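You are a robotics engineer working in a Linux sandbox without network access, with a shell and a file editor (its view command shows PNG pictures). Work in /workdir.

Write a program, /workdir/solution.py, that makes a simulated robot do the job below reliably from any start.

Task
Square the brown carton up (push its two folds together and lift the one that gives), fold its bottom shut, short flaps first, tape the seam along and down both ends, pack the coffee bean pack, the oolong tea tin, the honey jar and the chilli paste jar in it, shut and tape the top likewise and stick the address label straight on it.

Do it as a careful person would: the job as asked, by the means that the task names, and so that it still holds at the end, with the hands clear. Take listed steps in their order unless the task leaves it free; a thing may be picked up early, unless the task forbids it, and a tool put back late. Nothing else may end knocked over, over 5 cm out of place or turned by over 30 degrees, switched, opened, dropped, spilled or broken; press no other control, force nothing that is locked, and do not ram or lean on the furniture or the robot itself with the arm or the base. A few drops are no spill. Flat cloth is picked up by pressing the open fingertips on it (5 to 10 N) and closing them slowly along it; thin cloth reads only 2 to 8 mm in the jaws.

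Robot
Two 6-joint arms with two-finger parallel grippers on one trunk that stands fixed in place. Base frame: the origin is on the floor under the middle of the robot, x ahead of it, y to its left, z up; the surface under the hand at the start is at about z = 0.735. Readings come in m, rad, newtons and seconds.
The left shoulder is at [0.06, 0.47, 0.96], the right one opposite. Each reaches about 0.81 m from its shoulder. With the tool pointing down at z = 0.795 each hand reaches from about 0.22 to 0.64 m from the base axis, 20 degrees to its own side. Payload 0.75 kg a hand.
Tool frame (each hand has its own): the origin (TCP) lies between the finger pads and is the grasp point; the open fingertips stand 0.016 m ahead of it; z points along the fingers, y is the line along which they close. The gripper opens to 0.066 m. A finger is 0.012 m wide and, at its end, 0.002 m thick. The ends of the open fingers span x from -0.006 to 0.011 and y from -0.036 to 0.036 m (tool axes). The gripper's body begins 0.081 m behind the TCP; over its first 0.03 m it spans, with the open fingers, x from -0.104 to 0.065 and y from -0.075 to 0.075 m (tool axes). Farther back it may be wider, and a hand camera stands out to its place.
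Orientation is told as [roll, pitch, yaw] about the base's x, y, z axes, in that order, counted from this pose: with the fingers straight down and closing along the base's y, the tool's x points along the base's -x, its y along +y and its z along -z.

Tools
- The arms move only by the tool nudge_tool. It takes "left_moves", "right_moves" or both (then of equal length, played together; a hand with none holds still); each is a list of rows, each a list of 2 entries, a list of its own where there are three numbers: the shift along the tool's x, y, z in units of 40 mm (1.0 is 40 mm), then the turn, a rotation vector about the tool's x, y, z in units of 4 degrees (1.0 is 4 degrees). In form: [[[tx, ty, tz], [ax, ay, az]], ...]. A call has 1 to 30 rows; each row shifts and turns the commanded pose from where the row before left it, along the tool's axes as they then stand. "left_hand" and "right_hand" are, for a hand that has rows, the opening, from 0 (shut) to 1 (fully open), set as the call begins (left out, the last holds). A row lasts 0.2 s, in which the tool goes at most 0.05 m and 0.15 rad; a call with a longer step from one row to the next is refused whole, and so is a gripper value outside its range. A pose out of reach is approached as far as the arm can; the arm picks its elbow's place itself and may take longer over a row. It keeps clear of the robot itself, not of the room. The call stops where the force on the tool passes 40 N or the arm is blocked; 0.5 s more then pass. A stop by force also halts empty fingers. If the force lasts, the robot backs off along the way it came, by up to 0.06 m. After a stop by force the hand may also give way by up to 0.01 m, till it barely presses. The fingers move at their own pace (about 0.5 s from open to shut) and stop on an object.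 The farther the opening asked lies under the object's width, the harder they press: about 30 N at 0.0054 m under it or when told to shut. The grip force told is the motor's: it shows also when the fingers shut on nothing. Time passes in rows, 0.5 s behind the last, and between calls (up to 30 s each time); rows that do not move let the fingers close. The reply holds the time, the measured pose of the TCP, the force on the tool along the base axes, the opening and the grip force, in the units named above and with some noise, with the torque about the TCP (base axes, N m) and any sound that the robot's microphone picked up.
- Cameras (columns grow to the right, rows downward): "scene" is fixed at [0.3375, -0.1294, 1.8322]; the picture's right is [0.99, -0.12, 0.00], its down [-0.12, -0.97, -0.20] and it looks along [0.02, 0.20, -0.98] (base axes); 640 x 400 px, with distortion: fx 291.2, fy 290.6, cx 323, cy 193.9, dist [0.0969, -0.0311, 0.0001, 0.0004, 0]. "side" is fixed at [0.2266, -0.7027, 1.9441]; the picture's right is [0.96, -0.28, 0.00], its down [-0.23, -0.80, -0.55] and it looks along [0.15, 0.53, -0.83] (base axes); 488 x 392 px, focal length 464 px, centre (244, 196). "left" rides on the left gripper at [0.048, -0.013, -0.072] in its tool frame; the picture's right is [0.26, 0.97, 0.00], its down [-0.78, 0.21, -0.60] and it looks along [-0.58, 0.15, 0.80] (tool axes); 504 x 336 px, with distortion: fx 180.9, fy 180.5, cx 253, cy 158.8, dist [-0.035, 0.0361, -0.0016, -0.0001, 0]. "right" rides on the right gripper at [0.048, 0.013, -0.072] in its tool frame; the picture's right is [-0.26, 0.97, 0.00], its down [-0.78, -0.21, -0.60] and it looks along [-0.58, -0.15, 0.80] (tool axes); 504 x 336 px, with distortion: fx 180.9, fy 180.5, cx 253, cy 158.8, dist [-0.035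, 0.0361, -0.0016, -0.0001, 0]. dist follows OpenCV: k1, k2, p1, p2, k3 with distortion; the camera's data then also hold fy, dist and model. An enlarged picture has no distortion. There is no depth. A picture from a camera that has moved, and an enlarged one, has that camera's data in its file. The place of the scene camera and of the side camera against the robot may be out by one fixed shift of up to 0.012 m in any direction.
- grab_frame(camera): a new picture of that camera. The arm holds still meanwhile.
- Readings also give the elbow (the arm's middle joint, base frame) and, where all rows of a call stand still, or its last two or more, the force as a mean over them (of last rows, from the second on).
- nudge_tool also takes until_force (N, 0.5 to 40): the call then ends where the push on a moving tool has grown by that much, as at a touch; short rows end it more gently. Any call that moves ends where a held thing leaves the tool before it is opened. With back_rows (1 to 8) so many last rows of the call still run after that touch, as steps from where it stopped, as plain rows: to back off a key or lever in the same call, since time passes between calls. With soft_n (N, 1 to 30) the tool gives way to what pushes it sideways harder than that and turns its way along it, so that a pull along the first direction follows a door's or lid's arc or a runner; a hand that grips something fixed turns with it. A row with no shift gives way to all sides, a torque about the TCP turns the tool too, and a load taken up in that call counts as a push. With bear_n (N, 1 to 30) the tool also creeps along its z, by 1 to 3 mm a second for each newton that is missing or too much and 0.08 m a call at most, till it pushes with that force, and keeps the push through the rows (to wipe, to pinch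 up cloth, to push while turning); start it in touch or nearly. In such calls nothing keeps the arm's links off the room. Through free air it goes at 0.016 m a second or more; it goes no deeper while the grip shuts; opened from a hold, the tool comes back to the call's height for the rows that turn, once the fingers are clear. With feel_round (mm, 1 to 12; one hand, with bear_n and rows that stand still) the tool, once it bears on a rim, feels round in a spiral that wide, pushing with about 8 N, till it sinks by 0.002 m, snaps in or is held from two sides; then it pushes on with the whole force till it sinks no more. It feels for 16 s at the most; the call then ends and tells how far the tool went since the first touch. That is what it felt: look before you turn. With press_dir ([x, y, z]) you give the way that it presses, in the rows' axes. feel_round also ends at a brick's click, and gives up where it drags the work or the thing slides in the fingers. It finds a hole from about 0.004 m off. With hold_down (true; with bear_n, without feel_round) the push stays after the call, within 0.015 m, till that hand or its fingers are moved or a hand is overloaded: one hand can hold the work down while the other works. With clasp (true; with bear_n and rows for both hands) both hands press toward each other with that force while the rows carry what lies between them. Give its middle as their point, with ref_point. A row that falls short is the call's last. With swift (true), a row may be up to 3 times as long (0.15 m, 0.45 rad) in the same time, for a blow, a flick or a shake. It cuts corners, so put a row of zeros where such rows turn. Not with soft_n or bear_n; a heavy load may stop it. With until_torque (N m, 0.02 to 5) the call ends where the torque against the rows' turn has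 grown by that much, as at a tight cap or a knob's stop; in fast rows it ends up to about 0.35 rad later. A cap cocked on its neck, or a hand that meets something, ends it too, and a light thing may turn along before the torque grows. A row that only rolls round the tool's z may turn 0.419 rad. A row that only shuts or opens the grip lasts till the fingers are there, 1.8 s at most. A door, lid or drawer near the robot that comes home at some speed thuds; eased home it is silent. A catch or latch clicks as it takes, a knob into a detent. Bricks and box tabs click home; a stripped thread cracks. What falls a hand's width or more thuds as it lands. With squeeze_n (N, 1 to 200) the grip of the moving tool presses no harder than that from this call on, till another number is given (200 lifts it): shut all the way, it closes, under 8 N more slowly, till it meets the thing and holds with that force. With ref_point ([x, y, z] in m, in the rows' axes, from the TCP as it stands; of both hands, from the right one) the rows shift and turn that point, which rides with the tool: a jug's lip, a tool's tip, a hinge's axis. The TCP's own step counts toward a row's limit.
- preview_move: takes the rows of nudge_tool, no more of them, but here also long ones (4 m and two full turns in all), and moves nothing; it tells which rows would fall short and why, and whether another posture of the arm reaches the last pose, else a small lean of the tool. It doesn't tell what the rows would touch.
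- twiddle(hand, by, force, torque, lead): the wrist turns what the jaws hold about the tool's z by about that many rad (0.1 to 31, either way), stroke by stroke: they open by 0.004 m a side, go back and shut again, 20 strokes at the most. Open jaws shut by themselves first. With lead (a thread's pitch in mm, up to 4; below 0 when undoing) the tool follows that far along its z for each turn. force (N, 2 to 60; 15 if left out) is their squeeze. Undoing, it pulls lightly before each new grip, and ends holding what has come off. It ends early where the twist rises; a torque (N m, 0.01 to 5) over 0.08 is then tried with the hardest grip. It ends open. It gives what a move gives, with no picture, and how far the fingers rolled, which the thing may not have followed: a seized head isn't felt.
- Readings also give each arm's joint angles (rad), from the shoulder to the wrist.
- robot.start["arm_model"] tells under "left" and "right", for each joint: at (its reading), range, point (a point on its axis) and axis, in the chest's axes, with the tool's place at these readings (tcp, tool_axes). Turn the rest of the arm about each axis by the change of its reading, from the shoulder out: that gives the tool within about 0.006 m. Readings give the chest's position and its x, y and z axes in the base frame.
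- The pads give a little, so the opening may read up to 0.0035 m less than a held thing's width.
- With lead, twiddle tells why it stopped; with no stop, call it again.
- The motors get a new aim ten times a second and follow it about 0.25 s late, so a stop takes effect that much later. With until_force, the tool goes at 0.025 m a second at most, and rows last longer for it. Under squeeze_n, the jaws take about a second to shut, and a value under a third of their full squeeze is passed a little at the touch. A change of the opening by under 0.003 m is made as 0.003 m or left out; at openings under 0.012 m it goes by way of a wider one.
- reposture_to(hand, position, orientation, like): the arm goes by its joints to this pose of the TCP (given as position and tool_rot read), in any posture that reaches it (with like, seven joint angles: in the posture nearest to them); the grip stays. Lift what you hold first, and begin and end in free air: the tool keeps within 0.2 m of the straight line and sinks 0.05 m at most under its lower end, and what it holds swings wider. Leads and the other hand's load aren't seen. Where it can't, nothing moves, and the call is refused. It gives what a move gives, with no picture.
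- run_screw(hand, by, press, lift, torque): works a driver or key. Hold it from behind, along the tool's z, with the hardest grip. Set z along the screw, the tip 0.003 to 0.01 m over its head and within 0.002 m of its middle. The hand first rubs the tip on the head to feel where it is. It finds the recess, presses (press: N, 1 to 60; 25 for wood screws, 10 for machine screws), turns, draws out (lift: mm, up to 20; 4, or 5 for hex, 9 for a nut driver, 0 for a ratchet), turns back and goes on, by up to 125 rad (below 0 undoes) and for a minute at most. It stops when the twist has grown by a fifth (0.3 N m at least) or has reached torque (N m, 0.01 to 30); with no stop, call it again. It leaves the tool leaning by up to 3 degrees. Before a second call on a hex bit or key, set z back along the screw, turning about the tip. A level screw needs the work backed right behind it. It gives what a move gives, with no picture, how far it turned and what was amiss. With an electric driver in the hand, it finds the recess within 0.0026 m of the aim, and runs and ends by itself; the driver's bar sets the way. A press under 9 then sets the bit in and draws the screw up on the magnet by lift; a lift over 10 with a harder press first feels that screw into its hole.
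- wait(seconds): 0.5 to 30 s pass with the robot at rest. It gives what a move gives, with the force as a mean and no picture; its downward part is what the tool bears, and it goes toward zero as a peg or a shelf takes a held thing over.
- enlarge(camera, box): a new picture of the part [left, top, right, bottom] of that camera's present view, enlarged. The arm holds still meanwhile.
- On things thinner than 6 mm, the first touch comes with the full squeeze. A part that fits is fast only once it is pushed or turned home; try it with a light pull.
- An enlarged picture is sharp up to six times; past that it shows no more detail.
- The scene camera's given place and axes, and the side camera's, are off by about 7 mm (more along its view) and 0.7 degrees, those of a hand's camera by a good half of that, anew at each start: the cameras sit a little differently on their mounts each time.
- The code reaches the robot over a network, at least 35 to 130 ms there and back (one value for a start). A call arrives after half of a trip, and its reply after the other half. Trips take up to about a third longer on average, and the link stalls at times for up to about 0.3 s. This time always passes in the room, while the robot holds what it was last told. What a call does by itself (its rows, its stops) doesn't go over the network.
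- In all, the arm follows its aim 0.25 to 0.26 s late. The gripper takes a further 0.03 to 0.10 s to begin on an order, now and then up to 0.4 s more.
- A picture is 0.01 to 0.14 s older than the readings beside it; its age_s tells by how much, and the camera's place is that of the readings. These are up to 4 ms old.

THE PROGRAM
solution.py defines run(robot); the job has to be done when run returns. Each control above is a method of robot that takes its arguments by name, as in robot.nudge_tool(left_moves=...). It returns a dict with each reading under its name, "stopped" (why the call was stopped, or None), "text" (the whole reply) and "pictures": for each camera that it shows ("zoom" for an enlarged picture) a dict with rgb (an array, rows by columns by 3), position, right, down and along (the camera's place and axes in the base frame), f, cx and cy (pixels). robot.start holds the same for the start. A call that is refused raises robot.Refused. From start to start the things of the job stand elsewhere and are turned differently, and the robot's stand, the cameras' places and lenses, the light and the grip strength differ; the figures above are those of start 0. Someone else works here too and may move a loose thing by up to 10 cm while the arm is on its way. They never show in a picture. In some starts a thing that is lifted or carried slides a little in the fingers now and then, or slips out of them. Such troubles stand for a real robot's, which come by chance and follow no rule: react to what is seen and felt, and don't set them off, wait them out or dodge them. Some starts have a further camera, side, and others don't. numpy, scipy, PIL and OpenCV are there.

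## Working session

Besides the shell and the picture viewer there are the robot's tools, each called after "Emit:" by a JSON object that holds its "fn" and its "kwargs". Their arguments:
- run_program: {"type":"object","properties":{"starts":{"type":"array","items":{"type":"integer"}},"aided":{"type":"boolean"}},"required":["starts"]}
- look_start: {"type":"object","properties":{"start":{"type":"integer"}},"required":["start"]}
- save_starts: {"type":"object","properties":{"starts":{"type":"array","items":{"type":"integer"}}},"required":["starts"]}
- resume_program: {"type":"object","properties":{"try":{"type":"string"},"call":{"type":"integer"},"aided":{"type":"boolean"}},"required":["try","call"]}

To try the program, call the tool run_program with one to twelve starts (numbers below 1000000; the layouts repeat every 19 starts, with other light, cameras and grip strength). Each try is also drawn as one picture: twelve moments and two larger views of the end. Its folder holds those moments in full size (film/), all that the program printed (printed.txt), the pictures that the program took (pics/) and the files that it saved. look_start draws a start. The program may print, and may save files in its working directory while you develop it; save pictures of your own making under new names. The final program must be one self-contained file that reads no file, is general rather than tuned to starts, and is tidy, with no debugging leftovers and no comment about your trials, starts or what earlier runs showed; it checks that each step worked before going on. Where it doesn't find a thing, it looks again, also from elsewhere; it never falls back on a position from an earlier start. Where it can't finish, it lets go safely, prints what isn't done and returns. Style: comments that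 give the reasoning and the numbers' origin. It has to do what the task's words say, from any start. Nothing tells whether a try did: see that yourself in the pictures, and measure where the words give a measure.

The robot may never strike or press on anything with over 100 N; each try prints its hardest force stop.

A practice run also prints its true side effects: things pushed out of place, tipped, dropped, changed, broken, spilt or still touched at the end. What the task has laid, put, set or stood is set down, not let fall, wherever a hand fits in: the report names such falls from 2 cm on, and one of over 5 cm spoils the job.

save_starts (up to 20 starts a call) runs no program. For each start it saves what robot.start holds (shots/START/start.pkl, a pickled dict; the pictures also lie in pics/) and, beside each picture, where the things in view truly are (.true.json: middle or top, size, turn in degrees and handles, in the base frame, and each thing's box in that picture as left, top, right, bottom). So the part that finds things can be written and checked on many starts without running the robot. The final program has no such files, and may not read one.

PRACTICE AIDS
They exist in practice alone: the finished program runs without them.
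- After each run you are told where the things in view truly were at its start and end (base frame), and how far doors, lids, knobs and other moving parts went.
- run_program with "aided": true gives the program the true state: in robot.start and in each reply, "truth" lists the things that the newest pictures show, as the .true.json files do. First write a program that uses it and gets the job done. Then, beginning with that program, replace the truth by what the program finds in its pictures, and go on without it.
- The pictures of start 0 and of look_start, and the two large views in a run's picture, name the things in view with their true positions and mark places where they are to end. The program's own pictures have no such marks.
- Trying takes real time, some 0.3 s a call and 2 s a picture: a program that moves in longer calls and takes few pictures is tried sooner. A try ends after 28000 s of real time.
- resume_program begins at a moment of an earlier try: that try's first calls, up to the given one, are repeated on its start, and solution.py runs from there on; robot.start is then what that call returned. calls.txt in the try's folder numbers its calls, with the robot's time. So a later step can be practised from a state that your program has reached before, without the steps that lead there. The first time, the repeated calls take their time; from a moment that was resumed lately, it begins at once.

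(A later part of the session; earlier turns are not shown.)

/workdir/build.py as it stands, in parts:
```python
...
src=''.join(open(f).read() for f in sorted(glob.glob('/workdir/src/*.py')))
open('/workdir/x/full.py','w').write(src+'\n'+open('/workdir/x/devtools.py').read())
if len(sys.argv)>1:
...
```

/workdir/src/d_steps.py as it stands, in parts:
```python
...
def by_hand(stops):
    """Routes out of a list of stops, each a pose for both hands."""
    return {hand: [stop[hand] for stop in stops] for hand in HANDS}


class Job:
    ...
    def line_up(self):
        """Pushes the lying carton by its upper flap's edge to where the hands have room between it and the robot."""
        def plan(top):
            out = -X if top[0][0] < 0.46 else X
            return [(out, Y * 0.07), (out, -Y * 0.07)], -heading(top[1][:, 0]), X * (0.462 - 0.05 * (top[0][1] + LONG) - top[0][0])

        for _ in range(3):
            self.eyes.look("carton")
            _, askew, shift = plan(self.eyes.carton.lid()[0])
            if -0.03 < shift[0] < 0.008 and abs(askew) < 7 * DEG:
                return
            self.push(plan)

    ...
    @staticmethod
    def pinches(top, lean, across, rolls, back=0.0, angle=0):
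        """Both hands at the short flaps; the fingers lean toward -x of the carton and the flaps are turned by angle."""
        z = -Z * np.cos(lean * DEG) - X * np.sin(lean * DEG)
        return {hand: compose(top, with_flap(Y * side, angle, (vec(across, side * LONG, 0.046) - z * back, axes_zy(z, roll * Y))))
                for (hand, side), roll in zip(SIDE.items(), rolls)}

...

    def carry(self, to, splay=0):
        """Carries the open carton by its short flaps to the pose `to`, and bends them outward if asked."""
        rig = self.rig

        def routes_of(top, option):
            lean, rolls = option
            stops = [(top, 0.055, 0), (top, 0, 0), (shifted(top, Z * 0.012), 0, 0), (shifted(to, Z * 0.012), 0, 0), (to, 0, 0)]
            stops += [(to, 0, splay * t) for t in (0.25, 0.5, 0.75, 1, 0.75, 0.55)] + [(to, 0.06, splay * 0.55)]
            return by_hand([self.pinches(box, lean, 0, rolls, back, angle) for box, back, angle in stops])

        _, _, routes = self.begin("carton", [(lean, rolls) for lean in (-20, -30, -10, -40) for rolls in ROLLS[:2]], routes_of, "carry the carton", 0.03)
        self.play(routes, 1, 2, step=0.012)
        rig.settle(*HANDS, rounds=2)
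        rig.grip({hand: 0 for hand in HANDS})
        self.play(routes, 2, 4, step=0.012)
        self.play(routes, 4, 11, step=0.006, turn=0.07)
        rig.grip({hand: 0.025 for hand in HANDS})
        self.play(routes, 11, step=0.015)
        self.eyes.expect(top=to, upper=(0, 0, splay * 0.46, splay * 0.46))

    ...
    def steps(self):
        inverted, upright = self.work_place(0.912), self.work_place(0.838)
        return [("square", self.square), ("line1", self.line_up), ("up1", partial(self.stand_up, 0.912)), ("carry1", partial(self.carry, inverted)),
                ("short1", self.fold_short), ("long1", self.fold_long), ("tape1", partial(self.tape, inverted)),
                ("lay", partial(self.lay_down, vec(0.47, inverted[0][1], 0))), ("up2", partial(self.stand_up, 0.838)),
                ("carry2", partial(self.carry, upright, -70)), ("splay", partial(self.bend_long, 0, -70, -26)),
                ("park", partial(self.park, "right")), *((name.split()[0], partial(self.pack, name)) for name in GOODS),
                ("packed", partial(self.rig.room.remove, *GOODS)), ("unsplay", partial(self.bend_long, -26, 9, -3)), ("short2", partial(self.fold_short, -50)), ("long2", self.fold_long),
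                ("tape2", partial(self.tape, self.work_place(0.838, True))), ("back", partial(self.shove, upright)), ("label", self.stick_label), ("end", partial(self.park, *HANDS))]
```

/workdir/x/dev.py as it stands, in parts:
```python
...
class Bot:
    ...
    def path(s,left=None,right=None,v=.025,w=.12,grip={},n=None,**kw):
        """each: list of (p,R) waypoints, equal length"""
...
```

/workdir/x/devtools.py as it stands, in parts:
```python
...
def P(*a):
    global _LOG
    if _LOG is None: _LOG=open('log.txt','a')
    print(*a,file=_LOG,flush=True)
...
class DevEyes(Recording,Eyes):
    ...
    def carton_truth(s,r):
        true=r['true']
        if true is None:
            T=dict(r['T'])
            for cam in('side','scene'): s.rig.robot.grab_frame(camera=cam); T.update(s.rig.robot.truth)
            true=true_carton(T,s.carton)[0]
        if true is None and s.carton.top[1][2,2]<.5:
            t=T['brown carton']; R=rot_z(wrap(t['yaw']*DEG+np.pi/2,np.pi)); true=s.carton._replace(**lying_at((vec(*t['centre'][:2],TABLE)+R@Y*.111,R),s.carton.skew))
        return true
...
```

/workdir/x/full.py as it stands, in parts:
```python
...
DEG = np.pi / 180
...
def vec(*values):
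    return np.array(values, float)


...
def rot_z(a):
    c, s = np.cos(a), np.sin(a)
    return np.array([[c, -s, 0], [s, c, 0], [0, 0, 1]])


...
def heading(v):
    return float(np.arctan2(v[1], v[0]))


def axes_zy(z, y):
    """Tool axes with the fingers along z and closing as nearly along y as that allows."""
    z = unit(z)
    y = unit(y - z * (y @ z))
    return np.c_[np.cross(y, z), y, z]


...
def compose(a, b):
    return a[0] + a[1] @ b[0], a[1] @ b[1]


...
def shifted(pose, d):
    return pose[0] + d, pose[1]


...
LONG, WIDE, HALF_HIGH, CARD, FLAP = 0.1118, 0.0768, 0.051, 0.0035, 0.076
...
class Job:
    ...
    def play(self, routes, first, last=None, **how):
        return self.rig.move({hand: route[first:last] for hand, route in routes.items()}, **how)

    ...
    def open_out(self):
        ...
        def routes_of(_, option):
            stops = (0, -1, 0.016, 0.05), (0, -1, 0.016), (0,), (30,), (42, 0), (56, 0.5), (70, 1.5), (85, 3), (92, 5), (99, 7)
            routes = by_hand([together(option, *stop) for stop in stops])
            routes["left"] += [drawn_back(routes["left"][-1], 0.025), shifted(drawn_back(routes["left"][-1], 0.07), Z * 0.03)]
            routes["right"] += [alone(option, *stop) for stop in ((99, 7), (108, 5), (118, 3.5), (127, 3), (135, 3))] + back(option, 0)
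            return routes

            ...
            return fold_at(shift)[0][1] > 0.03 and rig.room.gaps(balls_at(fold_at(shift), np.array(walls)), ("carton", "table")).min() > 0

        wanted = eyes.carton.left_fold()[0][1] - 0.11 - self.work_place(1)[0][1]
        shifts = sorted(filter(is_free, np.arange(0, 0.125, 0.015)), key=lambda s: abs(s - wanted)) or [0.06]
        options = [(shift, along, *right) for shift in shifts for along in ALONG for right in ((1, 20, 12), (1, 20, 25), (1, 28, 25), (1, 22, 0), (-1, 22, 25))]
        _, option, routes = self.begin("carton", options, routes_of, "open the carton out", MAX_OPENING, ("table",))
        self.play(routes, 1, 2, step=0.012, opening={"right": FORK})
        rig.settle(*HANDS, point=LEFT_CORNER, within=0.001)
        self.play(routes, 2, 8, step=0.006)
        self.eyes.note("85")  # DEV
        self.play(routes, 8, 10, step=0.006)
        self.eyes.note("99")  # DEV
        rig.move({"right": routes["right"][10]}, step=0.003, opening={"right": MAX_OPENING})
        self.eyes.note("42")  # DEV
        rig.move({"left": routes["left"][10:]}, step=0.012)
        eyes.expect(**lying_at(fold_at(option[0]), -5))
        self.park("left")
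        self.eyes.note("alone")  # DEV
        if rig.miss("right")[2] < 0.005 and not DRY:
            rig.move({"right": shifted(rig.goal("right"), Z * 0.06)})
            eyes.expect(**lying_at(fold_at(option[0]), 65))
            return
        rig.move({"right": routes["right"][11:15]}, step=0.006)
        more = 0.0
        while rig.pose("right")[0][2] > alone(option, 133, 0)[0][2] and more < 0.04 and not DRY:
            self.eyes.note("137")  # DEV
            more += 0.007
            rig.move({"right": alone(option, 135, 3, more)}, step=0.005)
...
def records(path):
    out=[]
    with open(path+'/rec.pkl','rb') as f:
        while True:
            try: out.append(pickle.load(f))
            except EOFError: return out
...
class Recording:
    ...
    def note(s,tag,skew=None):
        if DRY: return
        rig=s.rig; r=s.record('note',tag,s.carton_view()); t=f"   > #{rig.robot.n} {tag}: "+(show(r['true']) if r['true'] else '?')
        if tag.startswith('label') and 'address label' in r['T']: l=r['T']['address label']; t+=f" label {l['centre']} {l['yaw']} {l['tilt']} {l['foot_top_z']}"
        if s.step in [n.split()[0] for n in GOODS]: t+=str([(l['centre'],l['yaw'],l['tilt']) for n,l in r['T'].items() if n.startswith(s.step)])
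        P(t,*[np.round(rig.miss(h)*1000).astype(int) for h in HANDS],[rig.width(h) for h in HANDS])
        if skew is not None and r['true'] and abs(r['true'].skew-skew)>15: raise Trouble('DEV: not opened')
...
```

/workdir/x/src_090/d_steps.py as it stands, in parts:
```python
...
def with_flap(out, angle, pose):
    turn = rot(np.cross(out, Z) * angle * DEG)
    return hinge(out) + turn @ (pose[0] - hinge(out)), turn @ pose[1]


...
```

```bash
cd /workdir && cat src/c1_view.py src/c3_eyes.py && sed -n 1,62p src/c2_cameras.py
```

```text
# ------------------------------------------------------------------ pictures

class View:
    """A picture, with the true pose of its camera (axes: right, down, along)."""

    def __init__(self, picture, pose):
        self.rgb, self.pose = picture["rgb"], pose
        self.focal, self.centre = vec(picture["f"], picture.get("fy") or picture["f"]), vec(picture["cx"], picture["cy"])
        self.dist = np.zeros(5) if picture.get("dist") is None else vec(*picture["dist"])

    def pixels(self, points):
        """Where points (an array of any shape) show in the picture; far outside it for those beside the camera."""
        local = (points - self.pose[0]) @ self.pose[1]
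        ahead = local[..., 2:] > 0.45 * np.linalg.norm(local, axis=-1, keepdims=True)
        xy = local[..., :2] / np.where(ahead, local[..., 2:], 1)
        if self.dist.any():
            k1, k2, p1, p2, k3 = self.dist
            r2 = (xy * xy).sum(-1, keepdims=True)
            xy = xy * (1 + r2 * (k1 + r2 * (k2 + r2 * k3)) + 2 * xy @ [[p2], [p1]]) + r2 * [p2, p1]
        return np.where(ahead, xy * self.focal + self.centre, -999)

    def shows(self, pixels):
        return ((pixels > 1) & (pixels < vec(*self.rgb.shape[1::-1]) - 2)).all(-1)

    def lifted(self, points, z):
        """The points at height z that this camera sees in line with the given ones."""
        rays = points - self.pose[0]
        return self.pose[0] + rays * (z - self.pose[0][2]) / rays[..., 2:]

    def cover(self, solids):
        """The mask of the pixels that convex solids (each an array of its corners) take up."""
        return hulls(self.rgb.shape[:2], [self.pixels(solid) for solid in solids])


class Plan:
    """A level plane as one or more pictures show it, at 1 mm a pixel. Rows run along x, columns along y."""

    def __init__(self, views, centre, half):
        x, y = (np.arange(-round(h * 1000), round(h * 1000) + 1) / 1000 for h in half)
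        self.grid = centre + np.stack(np.broadcast_arrays(x[:, None], y[None, :], 0.0), axis=-1)
        self.rgb, self.shown = np.zeros(self.grid.shape, np.uint8), np.zeros(self.grid.shape[:2], bool)
        for view in views:
            at = view.pixels(self.grid).astype(np.float32)
            has = view.shows(at)
            self.rgb[has] = cv2.remap(view.rgb, at[..., 0], at[..., 1], cv2.INTER_LINEAR)[has]
            self.shown |= has
        self.eye = views[0]

    def pixels(self, points):
        return (self.eye.lifted(points, self.grid[0, 0, 2]) - self.grid[0, 0])[..., 1::-1] * 1000

    def places(self, pixels):
        return self.grid[0, 0] + np.c_[pixels[:, 1], pixels[:, 0], 0 * pixels[:, 0]] / 1000

    def cover(self, solids):
        return hulls(self.shown.shape, [self.pixels(solid) for solid in solids])

    def find(self, evidence, pattern, reach, yaws=(0,)):
        """(score, pose) where the evidence fits best to a pattern: weights as a function of the thing's own (u, v)."""
        x, y = np.mgrid[-reach:reach + 1, -reach:reach + 1] / 1000
        best = -np.inf, None
        for yaw in np.array(yaws) * DEG:
            kernel = pattern(x * np.cos(yaw) + y * np.sin(yaw), y * np.cos(yaw) - x * np.sin(yaw)).astype(np.float32)
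            score = cv2.filter2D(np.float32(evidence * self.shown), -1, kernel, borderType=cv2.BORDER_CONSTANT)
            if score.max() > best[0]:
                best = float(score.max()), (self.grid[np.unravel_index(score.argmax(), score.shape)], rot_z(yaw))
        return best


def camera_pose(picture):
    axes = np.c_[picture["right"], picture["down"], picture["along"]]
    return vec(*picture["position"]), Rotation.from_matrix(axes).as_matrix()


def hulls(shape, outlines):
    mask = np.zeros(shape, np.uint8)
    for outline in outlines:
        cv2.fillConvexPoly(mask, cv2.convexHull(np.int32(np.round(outline * 16))), 1, shift=4)
    return mask


def blur(image, sigma):
    return cv2.GaussianBlur(np.float32(image), (0, 0), sigma)


def grown(mask, by):
    """A mask grown by that many pixels, or shrunk if the number is negative."""
    change = cv2.dilate if by > 0 else cv2.erode
    return change(np.uint8(mask), np.ones((2 * abs(by) + 1,) * 2, np.uint8)) > 0


def ramp(values, low, high):
    """-1 up to `low`, +1 from `high` on."""
    return np.clip((values - low) / (high - low) * 2 - 1, -1, 1)


def tints(rgb, sigma=0.8):
    """Light, warmth (red over green) and yellowness (green over blue), as logs: shade changes only the first."""
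    log = np.log(blur(rgb, sigma) + 8)
    return log[..., 1], log[..., 0] - log[..., 1], log[..., 1] - log[..., 2]


def against(inside, outside):
    """Weights that give the mean over one region less the mean over another."""
    return inside / inside.sum() - outside / outside.sum()


def disc_pattern(radius, rim=0.008):
    return lambda u, v: against(np.hypot(u, v) < radius, np.abs(np.hypot(u, v) - radius - rim / 2) < rim / 2)


def box_pattern(half_u, half_v, rim=0.012):
    def pattern(u, v):
        out = np.maximum(np.abs(u) - half_u, np.abs(v) - half_v)
        return against(out < 0, np.abs(out - rim / 2) < rim / 2)
    return pattern


def sampled(image, pixels):
    at = np.float32(pixels).reshape(1, -1, 2)
    return cv2.remap(image, at[..., 0], at[..., 1], cv2.INTER_LINEAR, borderMode=cv2.BORDER_REPLICATE)[0]


def search(score, spread, rounds=12, count=60):
    """The numbers, round zero within about `spread`, that score highest (cross-entropy method), and their score."""
    draws = np.random.default_rng(0)
    mean, root = np.zeros(len(spread)), np.diag(spread)
    best = score(mean), mean
    for _ in range(rounds):
        tried = np.r_[[mean], mean + draws.standard_normal((count, len(spread))) @ root.T]
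        scores = np.array([score(numbers) for numbers in tried])
        elite = tried[np.argsort(-scores)[:count // 5]]
        best = max(best, (scores.max(), elite[0]), key=lambda pair: pair[0])
        moved = elite - mean
        root = np.linalg.cholesky(0.75 * moved.T @ moved / len(elite) + 0.15 * root @ root.T)
        mean = elite.mean(0)
    return best[1], float(best[0])


def total(evidence, mask):
    return cv2.mean(evidence, mask)[0] * cv2.countNonZero(mask)


# -------------------------------------------------------------------- things

LONG, WIDE, HALF_HIGH, CARD, FLAP = 0.1118, 0.0768, 0.051, 0.0035, 0.076
FLAT = vec(0.1255, 0.186, 0.005)
ROLLER, ROLLER_RADIUS = vec(0.1055, -0.0612, 0), 0.012
GUN_HALF = 0.029
HUB = circle(Z * GUN_HALF, 0.0365)
HANDLE = block(vec(-0.125, -0.026, 0), vec(0.065, 0.0095, 0.019))
LABEL, LABEL_HEIGHT = vec(0.057, 0.038, 0), 0.81
TRAY = vec(0.093, 0.093, 0.007)
TRAY_FLOOR = TABLE + 0.005
GOODS = {"coffee bean pack": (0.052, 0.036, 0.078, -0.088), "chilli paste jar": (0.052, 0.052, 0.05, -0.041),
         "honey jar": (0.048, 0.048, 0.062, 0.012), "oolong tea tin": (0.05, 0.05, 0.072, 0.073)}


class Colours:
    """Evidence (-1 to 1) for each material in a picture. The tints count from the table's wood, which takes out the
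    camera's colour cast; the card is 0.10 less warm than the wood, white and grey 0.27 less warm and 0.3 less yellow."""

    def __init__(self, rgb, wood):
        self.light, self.warm, self.yellow = (tint - own for tint, own in zip(tints(rgb), wood))
        self.clipped = rgb[..., 0] > 250
        self.grey = np.minimum(ramp(-self.warm, 0.1, 0.2), ramp(-self.yellow, 0.1, 0.22))
        self.red = ramp(self.warm - self.yellow, 0.2, 0.6)
        self.white = np.minimum(self.grey, ramp(blur(rgb.min(-1), 0.8) / min(np.exp(wood[0] + 0.5), 255), 0.6, 0.9))
        self.black = np.minimum(self.grey, ramp(-self.light, 0.3, 0.7))
        card = np.minimum(ramp(-self.warm, 0.01, 0.09), ramp(-np.abs(self.yellow), -0.16, -0.08))
        self.card = np.float32(np.where((self.grey > 0) | self.clipped & (card > -0.5), 0, card))


def wood_tints(plan):
    light, warm, yellow = (tint[plan.shown] for tint in tints(plan.rgb))
    brown = (np.abs(warm - 0.28) < 0.17) & (np.abs(yellow - 0.3) < 0.15)
    return np.median(light[brown]), np.percentile(warm[brown], 65), np.median(yellow[brown])


def outline_step(plan, outline, outward, width=0.0015):
    """A score for shifts and turns of an outline: the mean step in colour across it."""
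    log = np.log(blur(plan.rgb, 0.8) + 8)

    def score(pose):
        outer, inner = (sampled(log, plan.pixels(placed(pose, outline + outward * side))) for side in (width, -width))
        return np.sqrt(np.linalg.norm(outer - inner, axis=1)).mean()
    return score


def find_flat(views, wood, near, reach):
    plan = Plan(views, vec(*near[:2], TABLE + FLAT[2]), reach)
    card = Colours(plan.rgb, wood).card
    _, pose = plan.find(card, box_pattern(*FLAT[:2], 0.02), 245, range(-42, 43, 6))
    solid = block(0, FLAT)
    change, score = search(lambda c: total(card, plan.cover([placed(nudged(pose, c), solid)])), (0.006, 0.006, 0.05))
    known = total(np.abs(card), plan.cover([placed(nudged(pose, change), solid)]))
    return score / max(known, 8000), nudged(pose, change)


def find_gun(views, wood, near, reach):
    plan = Plan(views, vec(*near[:2], TABLE + 2 * GUN_HALF), reach)
    seen = Colours(plan.rgb, wood)
    _, (at, _) = plan.find(seen.red, disc_pattern(0.037, 0.014), 52)
    roller = np.r_[circle(ROLLER + Z * GUN_HALF, ROLLER_RADIUS), circle(ROLLER - Z * GUN_HALF, ROLLER_RADIUS)]

    def score(pose):
        return total(seen.red, plan.cover([placed(pose, HUB), placed(pose, HANDLE)])) + total(seen.black, plan.cover([placed(pose, roller)]))

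    pose = max(((at - Z * GUN_HALF, rot_z(yaw * DEG)) for yaw in range(-180, 180, 4)), key=score)
    change, best = search(lambda c: score(nudged(pose, c)), (0.002, 0.002, 0.04), 8, 40)
    return best / 7500, nudged(pose, change)


def find_label(views, wood, near, reach, height=LABEL_HEIGHT):
    plan = Plan(views, vec(*near[:2], height), reach)
    white = cv2.morphologyEx(Colours(plan.rgb, wood).white, cv2.MORPH_CLOSE, np.ones((9, 9), np.uint8))
    score, pose = plan.find(white, box_pattern(*LABEL[:2]), 85, range(-90, 90, 10))
    change, _ = search(lambda c: total(white, plan.cover([placed(nudged(pose, c), block(0, LABEL))])), (0.002, 0.002, 0.08), 8, 40)
    return score / 2, nudged(pose, change)


def find_good(views, wood, near, reach, name):
    width, length, height = GOODS[name][:3]
    plan = Plan(views, vec(*near[:2], TRAY_FLOOR + height), reach)
    seen = Colours(plan.rgb, wood)
    if width == length:
        rough = blur(np.abs(seen.light - blur(seen.light, 2)), 1)
        # The metal lid is pale or brown by what it mirrors, but keeps yellowness - 0.6 warmth between 0.24 and 0.3.
        gold = np.min([ramp(-np.abs(seen.yellow - 0.6 * seen.warm - 0.29), -0.17, -0.08),
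                       ramp(-np.abs(seen.warm - 0.04), -0.3, -0.2), ramp(-rough, -0.06, -0.03)], axis=0)
        lid = {"chilli paste jar": seen.red, "honey jar": seen.black, "oolong tea tin": gold}[name]
        score, pose = plan.find(lid, disc_pattern(width / 2), 36)
        ring = circle(0, 1, 72)
        step = outline_step(plan, ring * width / 2, ring)
        inside = np.r_[ring * (width / 2 - 0.006), ring[::2] * width / 4]
        pose = max((nudged(pose, (x / 1000, y / 1000, 0)) for x, y in product(range(-15, 16), repeat=2)),
                   key=lambda p: step(p) - 3 * sampled(rough, plan.pixels(placed(p, inside))).mean())
    else:
        ink = cv2.morphologyEx(seen.light, cv2.MORPH_BLACKHAT, np.ones((7, 7), np.uint8))
        plain = np.minimum(ramp(-ink, -0.2, 0), ramp(-np.abs(seen.warm) - 0.4 * np.abs(seen.yellow - 0.1), -0.25, -0.1))

        def word(u, v):
            line = (np.abs(u) < 0.0215) & (np.abs(v) < 0.0045)
            return 1.6 * against((np.abs(u) < 0.023) & (np.abs(np.abs(v) - 0.0105) < 0.005), line) + 0.6 * line / line.sum()

        score, pose = plan.find(plain, word, 32, range(0, 180, 3))
    return score / 2, shifted(pose, -Z * height)


def find_tray(views, wood, near, goods):
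    plan = Plan(views, vec(*near[:2], TABLE + 2 * TRAY[2]), (0.25, 0.25))
    seen = Colours(plan.rgb, wood)
    wicker = ramp(blur(np.abs(seen.light - blur(seen.light, 2)), 2), 0.01, 0.06) * (seen.grey < 0) * (1 - plan.cover(goods))
    return shifted(plan.find(wicker, box_pattern(*TRAY[:2]), 150, range(0, 90, 3))[1], -Z * TRAY[2])


def find_leaflet(table, wood):
    """The foot of the leaflet that leans behind the things: the longest near edge of the largest white patch."""
    seen = Colours(table.rgb, wood)
    white = grown(seen.grey > 0, 3) & (seen.light > -0.45) & (table.grid[..., 0] > 0.56)
    patches = cv2.findContours(np.uint8(white), cv2.RETR_EXTERNAL, cv2.CHAIN_APPROX_SIMPLE)[0]
    patch = max(patches, key=cv2.contourArea, default=None)
    if patch is None or cv2.contourArea(patch) < 8000:
        return None
    corners = np.array([table.grid[row, col] for col, row in cv2.approxPolyDP(cv2.convexHull(patch), 6, True)[:, 0]])
    a, b = max(zip(corners, np.roll(corners, 1, 0)), key=lambda edge: abs(edge[0][1] - edge[1][1]) - 3 * (edge[0][0] + edge[1][0]) / 2)
    return (a + b) / 2, rot_z(wrap(heading(b - a) - np.pi / 2, np.pi))


def find_corner(table, wood):
    """The table's near left corner, where the wood begins beside the darker, redder floor."""
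    seen = Colours(table.rgb, wood)
    top = (np.abs(seen.yellow) < 0.12) & (np.abs(seen.warm) < 0.15) & (seen.light > -0.6) & table.shown
    row = np.argmax(top[:, np.abs(table.grid[0, :, 1] - 0.1) < 0.4].mean(1) > 0.5)
    return table.grid[row, np.nonzero(top[row + 10:row + 280].mean(0) > 0.2)[0].max(initial=0)]


# ------------------------------------------------------------------- cameras

def features(plan, usable):
    """SIFT features of a plan: their pixels and descriptors.

    A band pass on the log of the brightness takes out exposure, shadows and the cameras' different sharpness."""
    level = np.log(plan.rgb[..., :2].mean(-1) + 10)
    band = np.uint8(128 + 127 * np.tanh((blur(level, 1.2) - blur(level, 6)) * 8))
    keys, descriptors = cv2.SIFT_create(contrastThreshold=0.02).detectAndCompute(band, np.uint8(usable))
    return np.array([(*key.pt, key.size) for key in keys]).reshape(-1, 3), descriptors


class Cameras:
    """Takes pictures, and finds the errors of the cameras' given places and of the arms' readings."""

    # Twelve postures that pin the joints' offsets down best (least expected error at the fingertips) among those that
    # keep the hand 5 cm over the things and clear of the leaflet, with its camera on the table's top.
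    POSTURES = np.array([
        (-0.1, 0.3, 1.8, 0.5, 1.5, -1.1), (0.7, 0.8, 0.7, -0.1, 1.7, -2.3), (1.2, 0.1, 2.3, -1.2, 1.3, 0.0),
        (0.6, 0.1, 2.1, 0.8, 0.5, 0.1), (0.4, 0.0, 2.2, 2.3, -0.7, -0.3), (1.0, 0.8, 1.1, 2.2, -1.5, 2.7),
        (0.8, 0.3, 2.1, 1.8, -1.4, 1.4), (0.0, -0.1, 2.4, -2.0, -0.6, -0.5), (0.8, 0.9, 0.8, -2.3, -0.9, -1.0),
        (0.9, 0.8, 1.1, -1.9, -0.5, -1.0), (0.5, 0.6, 1.2, 0.1, 1.6, 2.7), (-0.1, 0.5, 1.6, 0.5, 1.8, 0.6)])

    def __init__(self, rig):
        self.rig = rig
        pictures = rig.robot.start["pictures"]
        self.given = View(pictures["scene"], camera_pose(pictures["scene"]))
        self.scene_error = np.zeros(6)      # shift and turn of the scene camera, in base axes
        self.mount_error = {hand: np.zeros(6) for hand in HANDS}
        self.mount = {hand: compose(invert(forward(hand, rig.joints(hand))), camera_pose(pictures[hand])) for hand in HANDS}

    def scene_pose(self, given):
        return given[0] + self.scene_error[:3], rot(self.scene_error[3:]) @ given[1]

    def hand_pose(self, hand, q):
        return compose(compose(self.rig.arms[hand].tool(q), self.mount[hand]), as_pose(self.mount_error[hand]))

    def zoom(self, centre, radius):
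        """An enlarged picture of the scene camera that shows this much round a point; None if that is out of view."""
        size = vec(*self.given.rgb.shape[1::-1])
        middle = self.given.pixels(centre)
        half = np.minimum(radius * self.given.focal[0] / norm(centre - self.given.pose[0]) / size[1], 0.5) * size
        if not self.given.shows(np.clip(size / 2, middle - half[1] / 2, middle + half[1] / 2)):
            return None
        middle = np.clip(middle, half, size - half)
        box = [int(round(v)) for v in (*(middle - half), *(middle + half))]
        picture = self.rig.robot.enlarge(camera="scene", box=box)["pictures"]["zoom"]
        return View(picture, self.scene_pose(camera_pose(picture)))

    def from_hand(self, hand):
        """A hand camera's picture, and the joint readings at which it was taken."""
        self.rig.reading = self.rig.robot.wait(seconds=0.5)        # the soft arm rings for that long after a move
        picture = self.rig.robot.grab_frame(camera=hand)["pictures"][hand]
        q = self.rig.joints(hand)
        read = postures(hand, compose(camera_pose(picture), invert(self.mount[hand])))
        q = next((p for p in read if np.abs(p - q).max() < 2 * DEG), q)
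        return View(picture, self.hand_pose(hand, q)), q

    def survey(self):
        """Enlarged pictures that cover the table, at about 1 mm a pixel."""
```

```bash
cd /workdir && python3 - <<'E'
import re
s=open('src/d_steps.py').read()
s=s.replace("stops = (0, -1, 0.016, 0.05), (0, -1, 0.016), (0,), (30,), (42, 0), (56, 0.5)","stops = (0, -1, 0.016, 0.05), (0, -1, 0.016), (0, -1, -0.005), (30, -1, -0.006), (42, 0, -0.003), (56, 0.5)")
s=s.replace("""        self.play(routes, 2, 8, step=0.006)
        self.eyes.note("85")""","""        self.eyes.note("42")  # DEV
        self.play(routes, 2, 3, step=0.006)  # DEV
        self.eyes.note("42")  # DEV
        self.play(routes, 3, 4, step=0.006)  # DEV
        self.eyes.note("42")  # DEV
        self.play(routes, 4, 8, step=0.006)
        self.eyes.note("85")""")
open('src/d_steps.py','w').write(s)
E
./build.py - ; cat > x/ds.py <<'E'
import sys; sys.path.insert(0,'/workdir/x')
from full import *
import collections
def dataset(runs=None):
    out=[]
    for d in sorted(glob.glob('/workdir/runs/*/rec.pkl')):
        run=d.split('/')[-2]
        if runs and not any(run.startswith(r) for r in runs): continue
        try: rs=records(os.path.dirname(d))
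        except Exception as e: print(run,e); continue
        for r in rs: r['run']=run; out.append(r)
    return out
if __name__=='__main__':
    D=dataset(); c=collections.Counter((r['step'],r['kind'],r['name'] if r['kind']!='note' else '') for r in D)
    for k,v in sorted(c.items()): print(k,v,end='; ')
    print(collections.Counter(r['run'] for r in D))
E
python3 x/ds.py
```

```text
('', 'look', 'carton') 40; ('', 'moved', 'carton') 2; ('carry1', 'look', 'carton') 8; ('carry1', 'moved', 'carton') 7; ('carry1', 'note', '') 1; ('line1', 'look', 'carton') 49; ('line1', 'moved', 'carton') 18; ('line1', 'note', '') 7; ('long1', 'look', 'carton') 7; ('long1', 'moved', 'carton') 7; ('long1', 'note', '') 34; ('room', 'look', 'carton') 59; ('room', 'moved', 'carton') 19; ('short1', 'look', 'carton') 7; ('short1', 'moved', 'carton') 7; ('square', 'look', 'carton') 447; ('square', 'moved', 'carton') 221; ('square', 'note', '') 353; ('tape1', 'gun', 'gun') 5; ('tape1', 'hand', 'gun') 2; ('tape1', 'look', 'carton') 8; ('tape1', 'look', 'gun') 2; ('tape1', 'moved', 'carton') 4; ('tape1', 'moved', 'gun') 2; ('tape1', 'note', '') 3; ('up1', 'look', 'carton') 15; ('up1', 'moved', 'carton') 9; ('up1', 'note', '') 22; Counter({'099_start6': 68, '098_start0': 66, '094_start13': 53, '094_start3': 53, '094_start9': 53, '091_start3': 50, '098_start6': 50, '098_start2': 49, '093_start9': 47, '093_start13': 42, '093_start10': 40, '093_start16': 39, '093_start0': 38, '093_start6': 38, '098_start16': 37, '099_start16': 37, '099_start3': 37, '098_start3': 35, '099_start0': 34, '097_start7': 33, '097_start6': 27, '099_start2': 25, '097_start16': 22, '097_start3': 22, '099_start9': 21, '094_start6': 20, '096_start9': 20, '096_start6': 19, '097_start0': 19, '098_start9': 19, '096_start3': 18, '096_start13':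 15, '097_start9': 15, '091_start6': 13, '095_start6': 13, '091_start18': 12, '095_start10': 12, '092_start15': 11, '092_start16': 11, '092_start0': 10, '092_start1': 10, '095_start16': 10, '095_start3': 10, '095_start9': 10, '091_start10': 9, '091_start13': 9, '091_start15': 9, '091_start16': 9, '091_start2': 9, '091_start8': 9, '091_start9': 9, '095_start13': 7, '091_start0': 6, '091_start1': 6})
```

```bash
cd /workdir && cat > x/k24.py <<'E'
import sys; sys.path.insert(0,'/workdir/x')
from ds import *
D=dataset(sys.argv[1:]); rows=collections.defaultdict(list)
for r in D:
    if r['true'] and r['step'] in('line1','up1','carry1','short1','long1') and r['kind']=='look': rows[r['run']].append(f"{r['step']}:{r['true'].skew:.1f}")
for k,v in rows.items():
    if len(v)>3: print(k,*v)
E
python3 x/k24.py; cat e1.py e2.py; sed -n '/^class Rig/,$p' src/b_rig.py
```

```text
091_start3 up1:10.9 carry1:2.5 short1:0.7 long1:1.8
097_start7 line1:14.0 up1:14.0 carry1:1.0 short1:1.0 long1:2.7
098_start0 line1:13.8 up1:13.8 carry1:5.9 short1:2.7 long1:2.9
098_start16 line1:13.7 up1:13.7 carry1:1.5 short1:1.6 long1:1.7
098_start3 line1:22.3 line1:26.4 line1:26.4 line1:27.8 line1:27.8 up1:27.9 carry1:-31.5
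098_start6 line1:17.5 line1:23.5 line1:23.5 line1:24.3 line1:24.3 up1:24.9
099_start0 line1:11.7 up1:11.7 carry1:-0.2 short1:1.3 long1:2.5
099_start16 line1:15.5 up1:15.5 carry1:2.9 short1:1.1 long1:1.3
099_start3 line1:13.4 up1:13.4 carry1:3.4 short1:1.5 long1:1.9
def run(robot):
    job=new_job(robot); go(job,None,os.environ.get('LAST'))
def run(robot):
    job=new_job(robot); go(job,None,'long1')
class Rig:
    """Moves both arms in true coordinates and keeps the newest readings."""

    def __init__(self, robot):
        self.robot = robot
        self.room = Room()
        self.reading = robot.start
        self.arms = {hand: Arm(hand, self.joints(hand)) for hand in HANDS}
        self.before = {hand: self.joints(hand) for hand in HANDS}      # the joints before the last call

    def joints(self, hand):
        """The joint readings, made to agree with the TCP's position, which is read five times as finely."""
        q = np.delete(vec(*self.reading[hand + "_joint angles"]), 2)
        near = [p for p in postures(hand, (vec(*self.reading[hand + "_position"]), forward(hand, q)[1]))
                if np.abs(p - q).max() < 2 * DEG]
        return near[0] if near else q

    def pose(self, hand):
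        """Where the tool truly is."""
        return self.arms[hand].tool(self.joints(hand))

    def goal(self, hand):
        """Where the tool was last sent."""
        return self.arms[hand].tool(self.arms[hand].goal)

    def width(self, hand):
        return self.reading[hand + "_width"]

    def force(self, hand):
        return vec(*self.reading[hand + "_ft_force"])

    def send(self, commands, opening=None, **options):
        """Plays commanded poses as rows, 30 to a call. Returns False if the robot stopped or fell short."""
        commands = self.sample(commands, 0.048, 0.145, {hand: self.arms[hand].command for hand in commands})
        count = len(next(iter(commands.values())))
        for first in range(0, count, 30):
            call = dict(options)
            for hand, poses in commands.items():
                arm, rows = self.arms[hand], []
                for pose in poses[first:first + 30]:
                    shift, turn = compose(invert(arm.command), pose)
                    rows.append([(shift / 0.04).tolist(), (rotvec(turn) / (4 * DEG)).tolist()])
                    arm.command = pose
                call[hand + "_moves"] = rows
                if opening and hand in opening:
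                    call[hand + "_hand"] = float(np.clip(opening[hand] / MAX_OPENING, 0, 1))
            self.before.update({hand: self.joints(hand) for hand in commands})
            self.reading = self.robot.nudge_tool(**call)
            log_move(self, commands)  # DEV
            if self.reading["stopped"] or "out of reach" in self.reading["text"]:
                for hand in commands:
                    self.arms[hand].restart(self.joints(hand))
                return False
        return True

    def follow(self, tracks, opening=None, **options):
        """Plays tracks of joint readings."""
        return self.send({hand: [self.arms[hand].aim(q) for q in track] for hand, track in tracks.items()},
                         opening, **options)

    def sample(self, routes, step, turn, starts=None):
        """Cuts routes (lists of poses, equally long for both hands) into steps that the hands take together."""
        out = {hand: [starts[hand] if starts else self.goal(hand)] for hand in routes}
        for i in range(len(next(iter(routes.values())))):
            legs = {hand: (out[hand][-1], route[i]) for hand, route in routes.items()}
            n = int(np.ceil(max(max(norm(b[0] - a[0]) / step, norm(rotvec(a[1].T @ b[1])) / turn, 0.5)
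                                for a, b in legs.values())))
            for hand, (a, b) in legs.items():
                out[hand] += [between(a, b, (k + 1) / n) for k in range(n)]
        return {hand: poses[1:] for hand, poses in out.items()}

    def plan(self, hand, route, step=0.03, turn=0.15):
        """The track of joint readings along a route, or None. Of two wrist postures with slack, the nearer is taken."""
        arm = self.arms[hand]
        poses = route[:1] + self.sample({hand: route[1:]}, step, turn, {hand: route[0]})[hand]
        tracks = [arm.track(poses, q) for q in arm.postures(route[0])]
        return max((t for t in tracks if t), default=None,
                   key=lambda t: min(0.3, *map(slack, t)) - 0.02 * np.abs(t[0] - arm.goal).sum())

    def move(self, routes, step=0.025, turn=0.11, opening=None, **options):
        """Takes one or both tools in straight lines through the given poses; step and turn are per 0.2 s row."""
        routes = {hand: route if isinstance(route, list) else [route] for hand, route in routes.items()}
        tracks = {}
        for hand, poses in self.sample(routes, step, turn).items():
            tracks[hand] = self.arms[hand].track(poses, self.arms[hand].goal)
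            if tracks[hand] is None:
                raise Trouble(f"the {hand} arm cannot reach along the way it needs")
        return self.follow(tracks, opening, **options)

    def swivel(self, shifts):
        """Makes small level shifts with the first joint alone: the tools slide sideways too, but keep their height."""
        tracks = {}
        for hand, shift in shifts.items():
            per_radian = SIGN[hand] * np.cross(Z, self.goal(hand)[0] - SHOULDER[hand]) @ unit(shift)
            tracks[hand] = [self.arms[hand].goal + np.eye(6)[0] * t * norm(shift) / per_radian for t in (0.25, 0.5, 0.75, 1)]
        return self.follow(tracks)

    def pressing(self, hand, pose, force):
        """The pose to aim at so that the fingertips, which are held at `pose`, push with that force."""
        q = self.arms[hand].solve(pose, self.arms[hand].goal)
        if q is None:
            return pose
        tips = np.array([place(forward(hand, q + change), POINT) for change in np.eye(7, 6) * 1e-4])
        levers = (tips[:6] - tips[6]) / 1e-4
        return shifted(pose, levers @ force / STIFFNESS @ levers)

    def miss(self, hand, point=POINT):
        """From where that point of the tool was sent to where it is."""
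        return place(self.pose(hand), point) - place(self.goal(hand), point)

    def settle(self, *hands, point=POINT, within=0.0015, rounds=4):
        """In free air: learns from what is left between goal and reading, and works it off at that point of the tool.

        A hand that still misses by 4 mm leans on something. What it has learnt is then dropped, and False returned."""
        trims = {hand: self.arms[hand].trim.copy() for hand in hands}
        for left in range(rounds, -1, -1):
            tracks = {}
            for hand in hands:
                arm, q = self.arms[hand], self.joints(hand)
                arm.learn(q, self.before[hand])
                self.before[hand] = q
                if left and (np.abs(self.miss(hand, point)) > within).any():
                    miss = arm.goal - q
                    arm.way = np.where(np.abs(miss) > 0.07 * DEG, np.sign(miss), 0.5 * arm.way)
                    tracks[hand] = [arm.goal] * 2
            if not tracks or not self.follow(tracks):
                break
            hands = tuple(tracks)
        held = [hand for hand in trims if norm(self.miss(hand, point)) > 0.004]
        for hand in held:
            self.arms[hand].trim = trims[hand]
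        return not held

    def grip(self, opening, rows=3, **options):
        """Sets the openings (m) while the arms stand still."""
        return self.send({hand: [self.arms[hand].command] * rows for hand in opening}, opening, **options)

    def swing(self, hand, q, point=None):
        """Goes evenly by the joints to the joint readings q: unlike a straight move, this can pass the straight wrist.

        With a `point` of the tool, the first three joints bend the way so that this point goes straight."""
        arm = self.arms[hand]
        for _ in range(3):
            track = arm.sweep(arm.goal, q)
            if point is not None:
                line = np.linspace(place(arm.tool(arm.goal), point), place(arm.tool(q), point), len(track) + 1)
                for p, target in zip(track, line[1:]):
                    p[:3] = least_squares(lambda x: place(arm.tool(np.r_[x, p[3:]]), point) - target, p[:3]).x
            if self.follow({hand: track}) and np.abs(self.joints(hand) - q).max() < 0.3:
                return
            # Rows tell only the tool's pose: the robot has stalled at the straight wrist, or has bent it the other way.
            pose = arm.aim(q)
            try:
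                self.reading = self.robot.reposture_to(
                    hand=hand, position=pose[0].tolist(), like=np.insert(q, 2, 0.0).tolist(),
                    orientation=Rotation.from_matrix(pose[1] @ DOWN).as_euler("xyz").tolist())
                log_move(self, [hand], 'reposture')  # DEV
                if not self.reading["stopped"] and np.abs(self.joints(hand) - q).max() < 0.3:
                    arm.command = pose
                    return
                arm.restart(self.joints(hand))
            except self.robot.Refused as e:
                P("   REFUSED reposture", hand, q, self.joints(hand), e)  # DEV
                arm.goal = self.joints(hand)
        raise Trouble(f"the {hand} arm does not get into the posture it needs")

    # ------------------------------------------------------------ planning

    def gaps(self, hand, track, skip=(), opening=None):
        """For each posture of a track: how far the arm is from the room's things and, unless skipped, the other arm."""
        opening = self.width(hand) if opening is None else opening
        balls = np.array([self.arms[hand].balls(q, opening) for q in track])
        gaps = self.room.gaps(balls, skip).min(axis=1)
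        other = other_hand(hand)
        if other not in skip:
            there = self.arms[other].balls(self.arms[other].goal, self.width(other))
            gaps = np.minimum(gaps, [ball_gap(b, there) for b in balls])
        return gaps

    def merit(self, hand, route, skip=(), opening=None):
        """(merit, track) of a route. 1 is 0.22 rad of slack and 12 mm of room or more; under 0 it does not work."""
        track = self.plan(hand, route)
        if track is None:
            return -9.0, None
        return min(min(map(slack, track)) / 0.22, self.gaps(hand, track, skip, opening).min() / 0.012, 1.0), track

    def choose(self, options, routes_of, what, skip=(), opening=None, least=-0.4):
        """The first option whose routes ({hand: poses}) have full merit, else the best; with its routes and tracks."""
        best = least, None
        for option in options:
            routes, tracks, worst = routes_of(option), {}, 1.0
            for hand, route in routes.items():
                if worst > best[0]:
                    merit, tracks[hand] = self.merit(hand, route, tuple(skip) + tuple(routes), opening)
                    worst = min(worst, merit)
            if worst > best[0]:
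                best = worst, (option, routes, tracks)
            if worst == 1.0:
                break
        log_choice(what, best)  # DEV
        if best[1] is None:
            raise Trouble(f"there is no room or reach to {what}")
        return best[1]

    def travel(self, hand, q, skip=()):
        """Takes a hand through free air to the joint readings q: straight if it can, else by the joints and round."""
        arm = self.arms[hand]
        start, end = self.goal(hand), arm.tool(q)
        ends = self.gaps(hand, [arm.goal, q], skip)

        def margin(track):
            # 30 mm of room are wanted, less near an end that has less itself.
            at = np.array([arm.tool(p)[0] for p in track])
            wanted = np.minimum(0.03, np.minimum(ends[0] + 0.3 * np.linalg.norm(at - start[0], axis=1),
                                                 ends[1] + 0.3 * np.linalg.norm(at - end[0], axis=1)))
            return (self.gaps(hand, track, skip) - wanted).min()

        line = arm.track(self.sample({hand: [end]}, 0.035, 0.12)[hand], arm.goal)
        if line and np.abs(line[-1] - q).max() < 0.01 and min(map(slack, line)) > min(0.2, slack(q), slack(arm.goal)) - 0.02 \
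                and margin(line) > -0.004 and self.follow({hand: line}):
            return
        best = -0.02, None
        for stops in self.detours(hand, q):
            legs = zip([arm.goal] + stops, stops)
            value = margin([p for a, b in legs for p in arm.sweep(a, b)])
            if value > best[0]:
                best = value, stops
            if value > -0.004:
                break
        if best[1] is None:
            raise Trouble(f"the {hand} arm finds no free way")
        for stop in best[1]:
            self.swing(hand, stop)

    def detours(self, hand, q):
        """Lists of stops that end at q, the short ones first: none, then over the start, over the end and over both."""
        arm = self.arms[hand]

        def over(p):
            pose = arm.tool(p)
            home = unit((SHOULDER[hand] - pose[0]) * vec(1, 1, 0))
            found = [arm.solve(shifted(pose, Z * up + home * back), p)
                     for up, back in ((0.08, 0), (0.08, 0.08), (0.16, 0.05), (0.16, 0.15), (0.25, 0.15), (0.04, 0.2))]
            return [f for f in found if f is not None and slack(f) > 0.04]

        first, last = over(arm.goal), over(q)
        ways = [[q]] + [[p, q] for p in first + last] + [[a, b, q] for a in first for b in last]
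        return sorted(ways, key=lambda way: len(way) + np.abs(np.diff([arm.goal] + way, axis=0))[:, :3].sum())

    def enter(self, options, routes_of, what, skip=(), opening=None):
        """Chooses among routes and takes the hands to their first poses; returns the option and its routes."""
        option, routes, tracks = self.choose(options, routes_of, what, skip, opening)
        if opening is not None and any(abs(self.width(hand) - opening) > 0.004 for hand in routes):
            self.grip({hand: opening for hand in routes}, rows=1)
        for hand, track in tracks.items():
            self.travel(hand, track[0])
        return option, routes
```

```bash
cd /workdir && python3 - <<'E'
s=open('x/devtools.py').read()
s=s.replace("""        if true is None and s.carton.top[1][2,2]<.5:
            t=T""","""        if true is None and 'brown carton' not in T:
            P('   (no carton truth)'); return s.carton
        if true is None and s.carton.top[1][2,2]<.5:
            t=T""")
open('x/devtools.py','w').write(s)
s=open('src/d_steps.py').read()
s=s.replace("""            out = -X if top[0][0] < 0.46 else X
            return [(out, Y * 0.07), (out, -Y * 0.07)], -heading(top[1][:, 0]), X * (0.462 - 0.05 * (top[0][1] + LONG) - top[0][0])
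""","""            shift = 0.462 - 0.05 * (top[0][1] + LONG) - top[0][0]
            out = -X if shift > -0.03 else X
            return [(out, Y * 0.07), (out, -Y * 0.07)], -heading(top[1][:, 0]), X * (max(shift, 0.004) if shift > -0.03 else shift)
""")
s=s.replace("if -0.03 < shift[0] < 0.008 and abs(askew) < 7 * DEG:","if 0 < shift[0] < 0.008 and abs(askew) < 7 * DEG:")
s=s.replace("""    def pinches(top, lean, across, rolls, back=0.0, angle=0):""","""    def pinches(top, lean, across, rolls, back=0.0, angle=0, twist=0):""")
s=s.replace("""        return {hand: compose(top, with_flap(Y * side, angle, (vec(across, side * LONG, 0.046) - z * back, axes_zy(z, roll * Y))))
""","""        return {hand: compose(compose(top, (Y * side * LONG, rot_z(twist * DEG))), shifted(
                    with_flap(Y * side, angle, (vec(across, side * LONG, 0.046) - z * back, axes_zy(z, roll * Y))), -Y * side * LONG))
""")
s=s.replace("""    def carry(self, to, splay=0):""","""    def carry(self, to, splay=0, twist=0):""")
s=s.replace("""            stops = [(top, 0.055, 0), (top, 0, 0), (shifted(top, Z * 0.012), 0, 0), (shifted(to, Z * 0.012), 0, 0), (to, 0, 0)]
            stops += [(to, 0, splay * t) for t in (0.25, 0.5, 0.75, 1, 0.75, 0.55)] + [(to, 0.06, splay * 0.55)]
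            return by_hand([self.pinches(box, lean, 0, rolls, back, angle) for box, back, angle in stops])""","""            stops = [(top, 0.055), (top, 0), (shifted(top, Z * 0.012), 0), (shifted(to, Z * 0.012), 0, 0, twist), (to, 0, 0, twist)]
            stops += [(to, 0, splay * t, twist) for t in (0.25, 0.5, 0.75, 1, 0.75, 0.55)] + [(to, 0.06, splay * 0.55)]
            return by_hand([self.pinches(box, lean, 0, rolls, *stop) for box, *stop in stops])""")
s=s.replace("""("carry1", partial(self.carry, inverted))""","""("carry1", partial(self.carry, inverted, 0, 2.5))""")
open('src/d_steps.py','w').write(s)
E
./build.py e1.py && time ./dry 3 9 2>&1 | tail
```

```text
layout 9 sim 1003 s cpu 9 s take the tape gun 0.73 0; put the tape gun back 0.65 0; take the tape gun 0.73 0; put the tape gun back 0.65 0; pack the coffee bean pack 0.98; pack the chilli paste jar 0.53; pack the honey jar 0.96; take the tape gun 0.73 0; put the tape gun back 0.65 0; take the tape gun 0.73 0; put the tape gun back 0.65 0; lay the label on 0.88
layout 3 sim 1085 s cpu 11 s open the carton out 0.84; take the far flap 0.8; lay the carton down 0.63 30; carry the carton 0.74; pack the coffee bean pack 0.88; pack the chilli paste jar 0.53; pack the honey jar 0.96
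real	0m12.361s
user	0m22.248s
sys	0m0.162s
```

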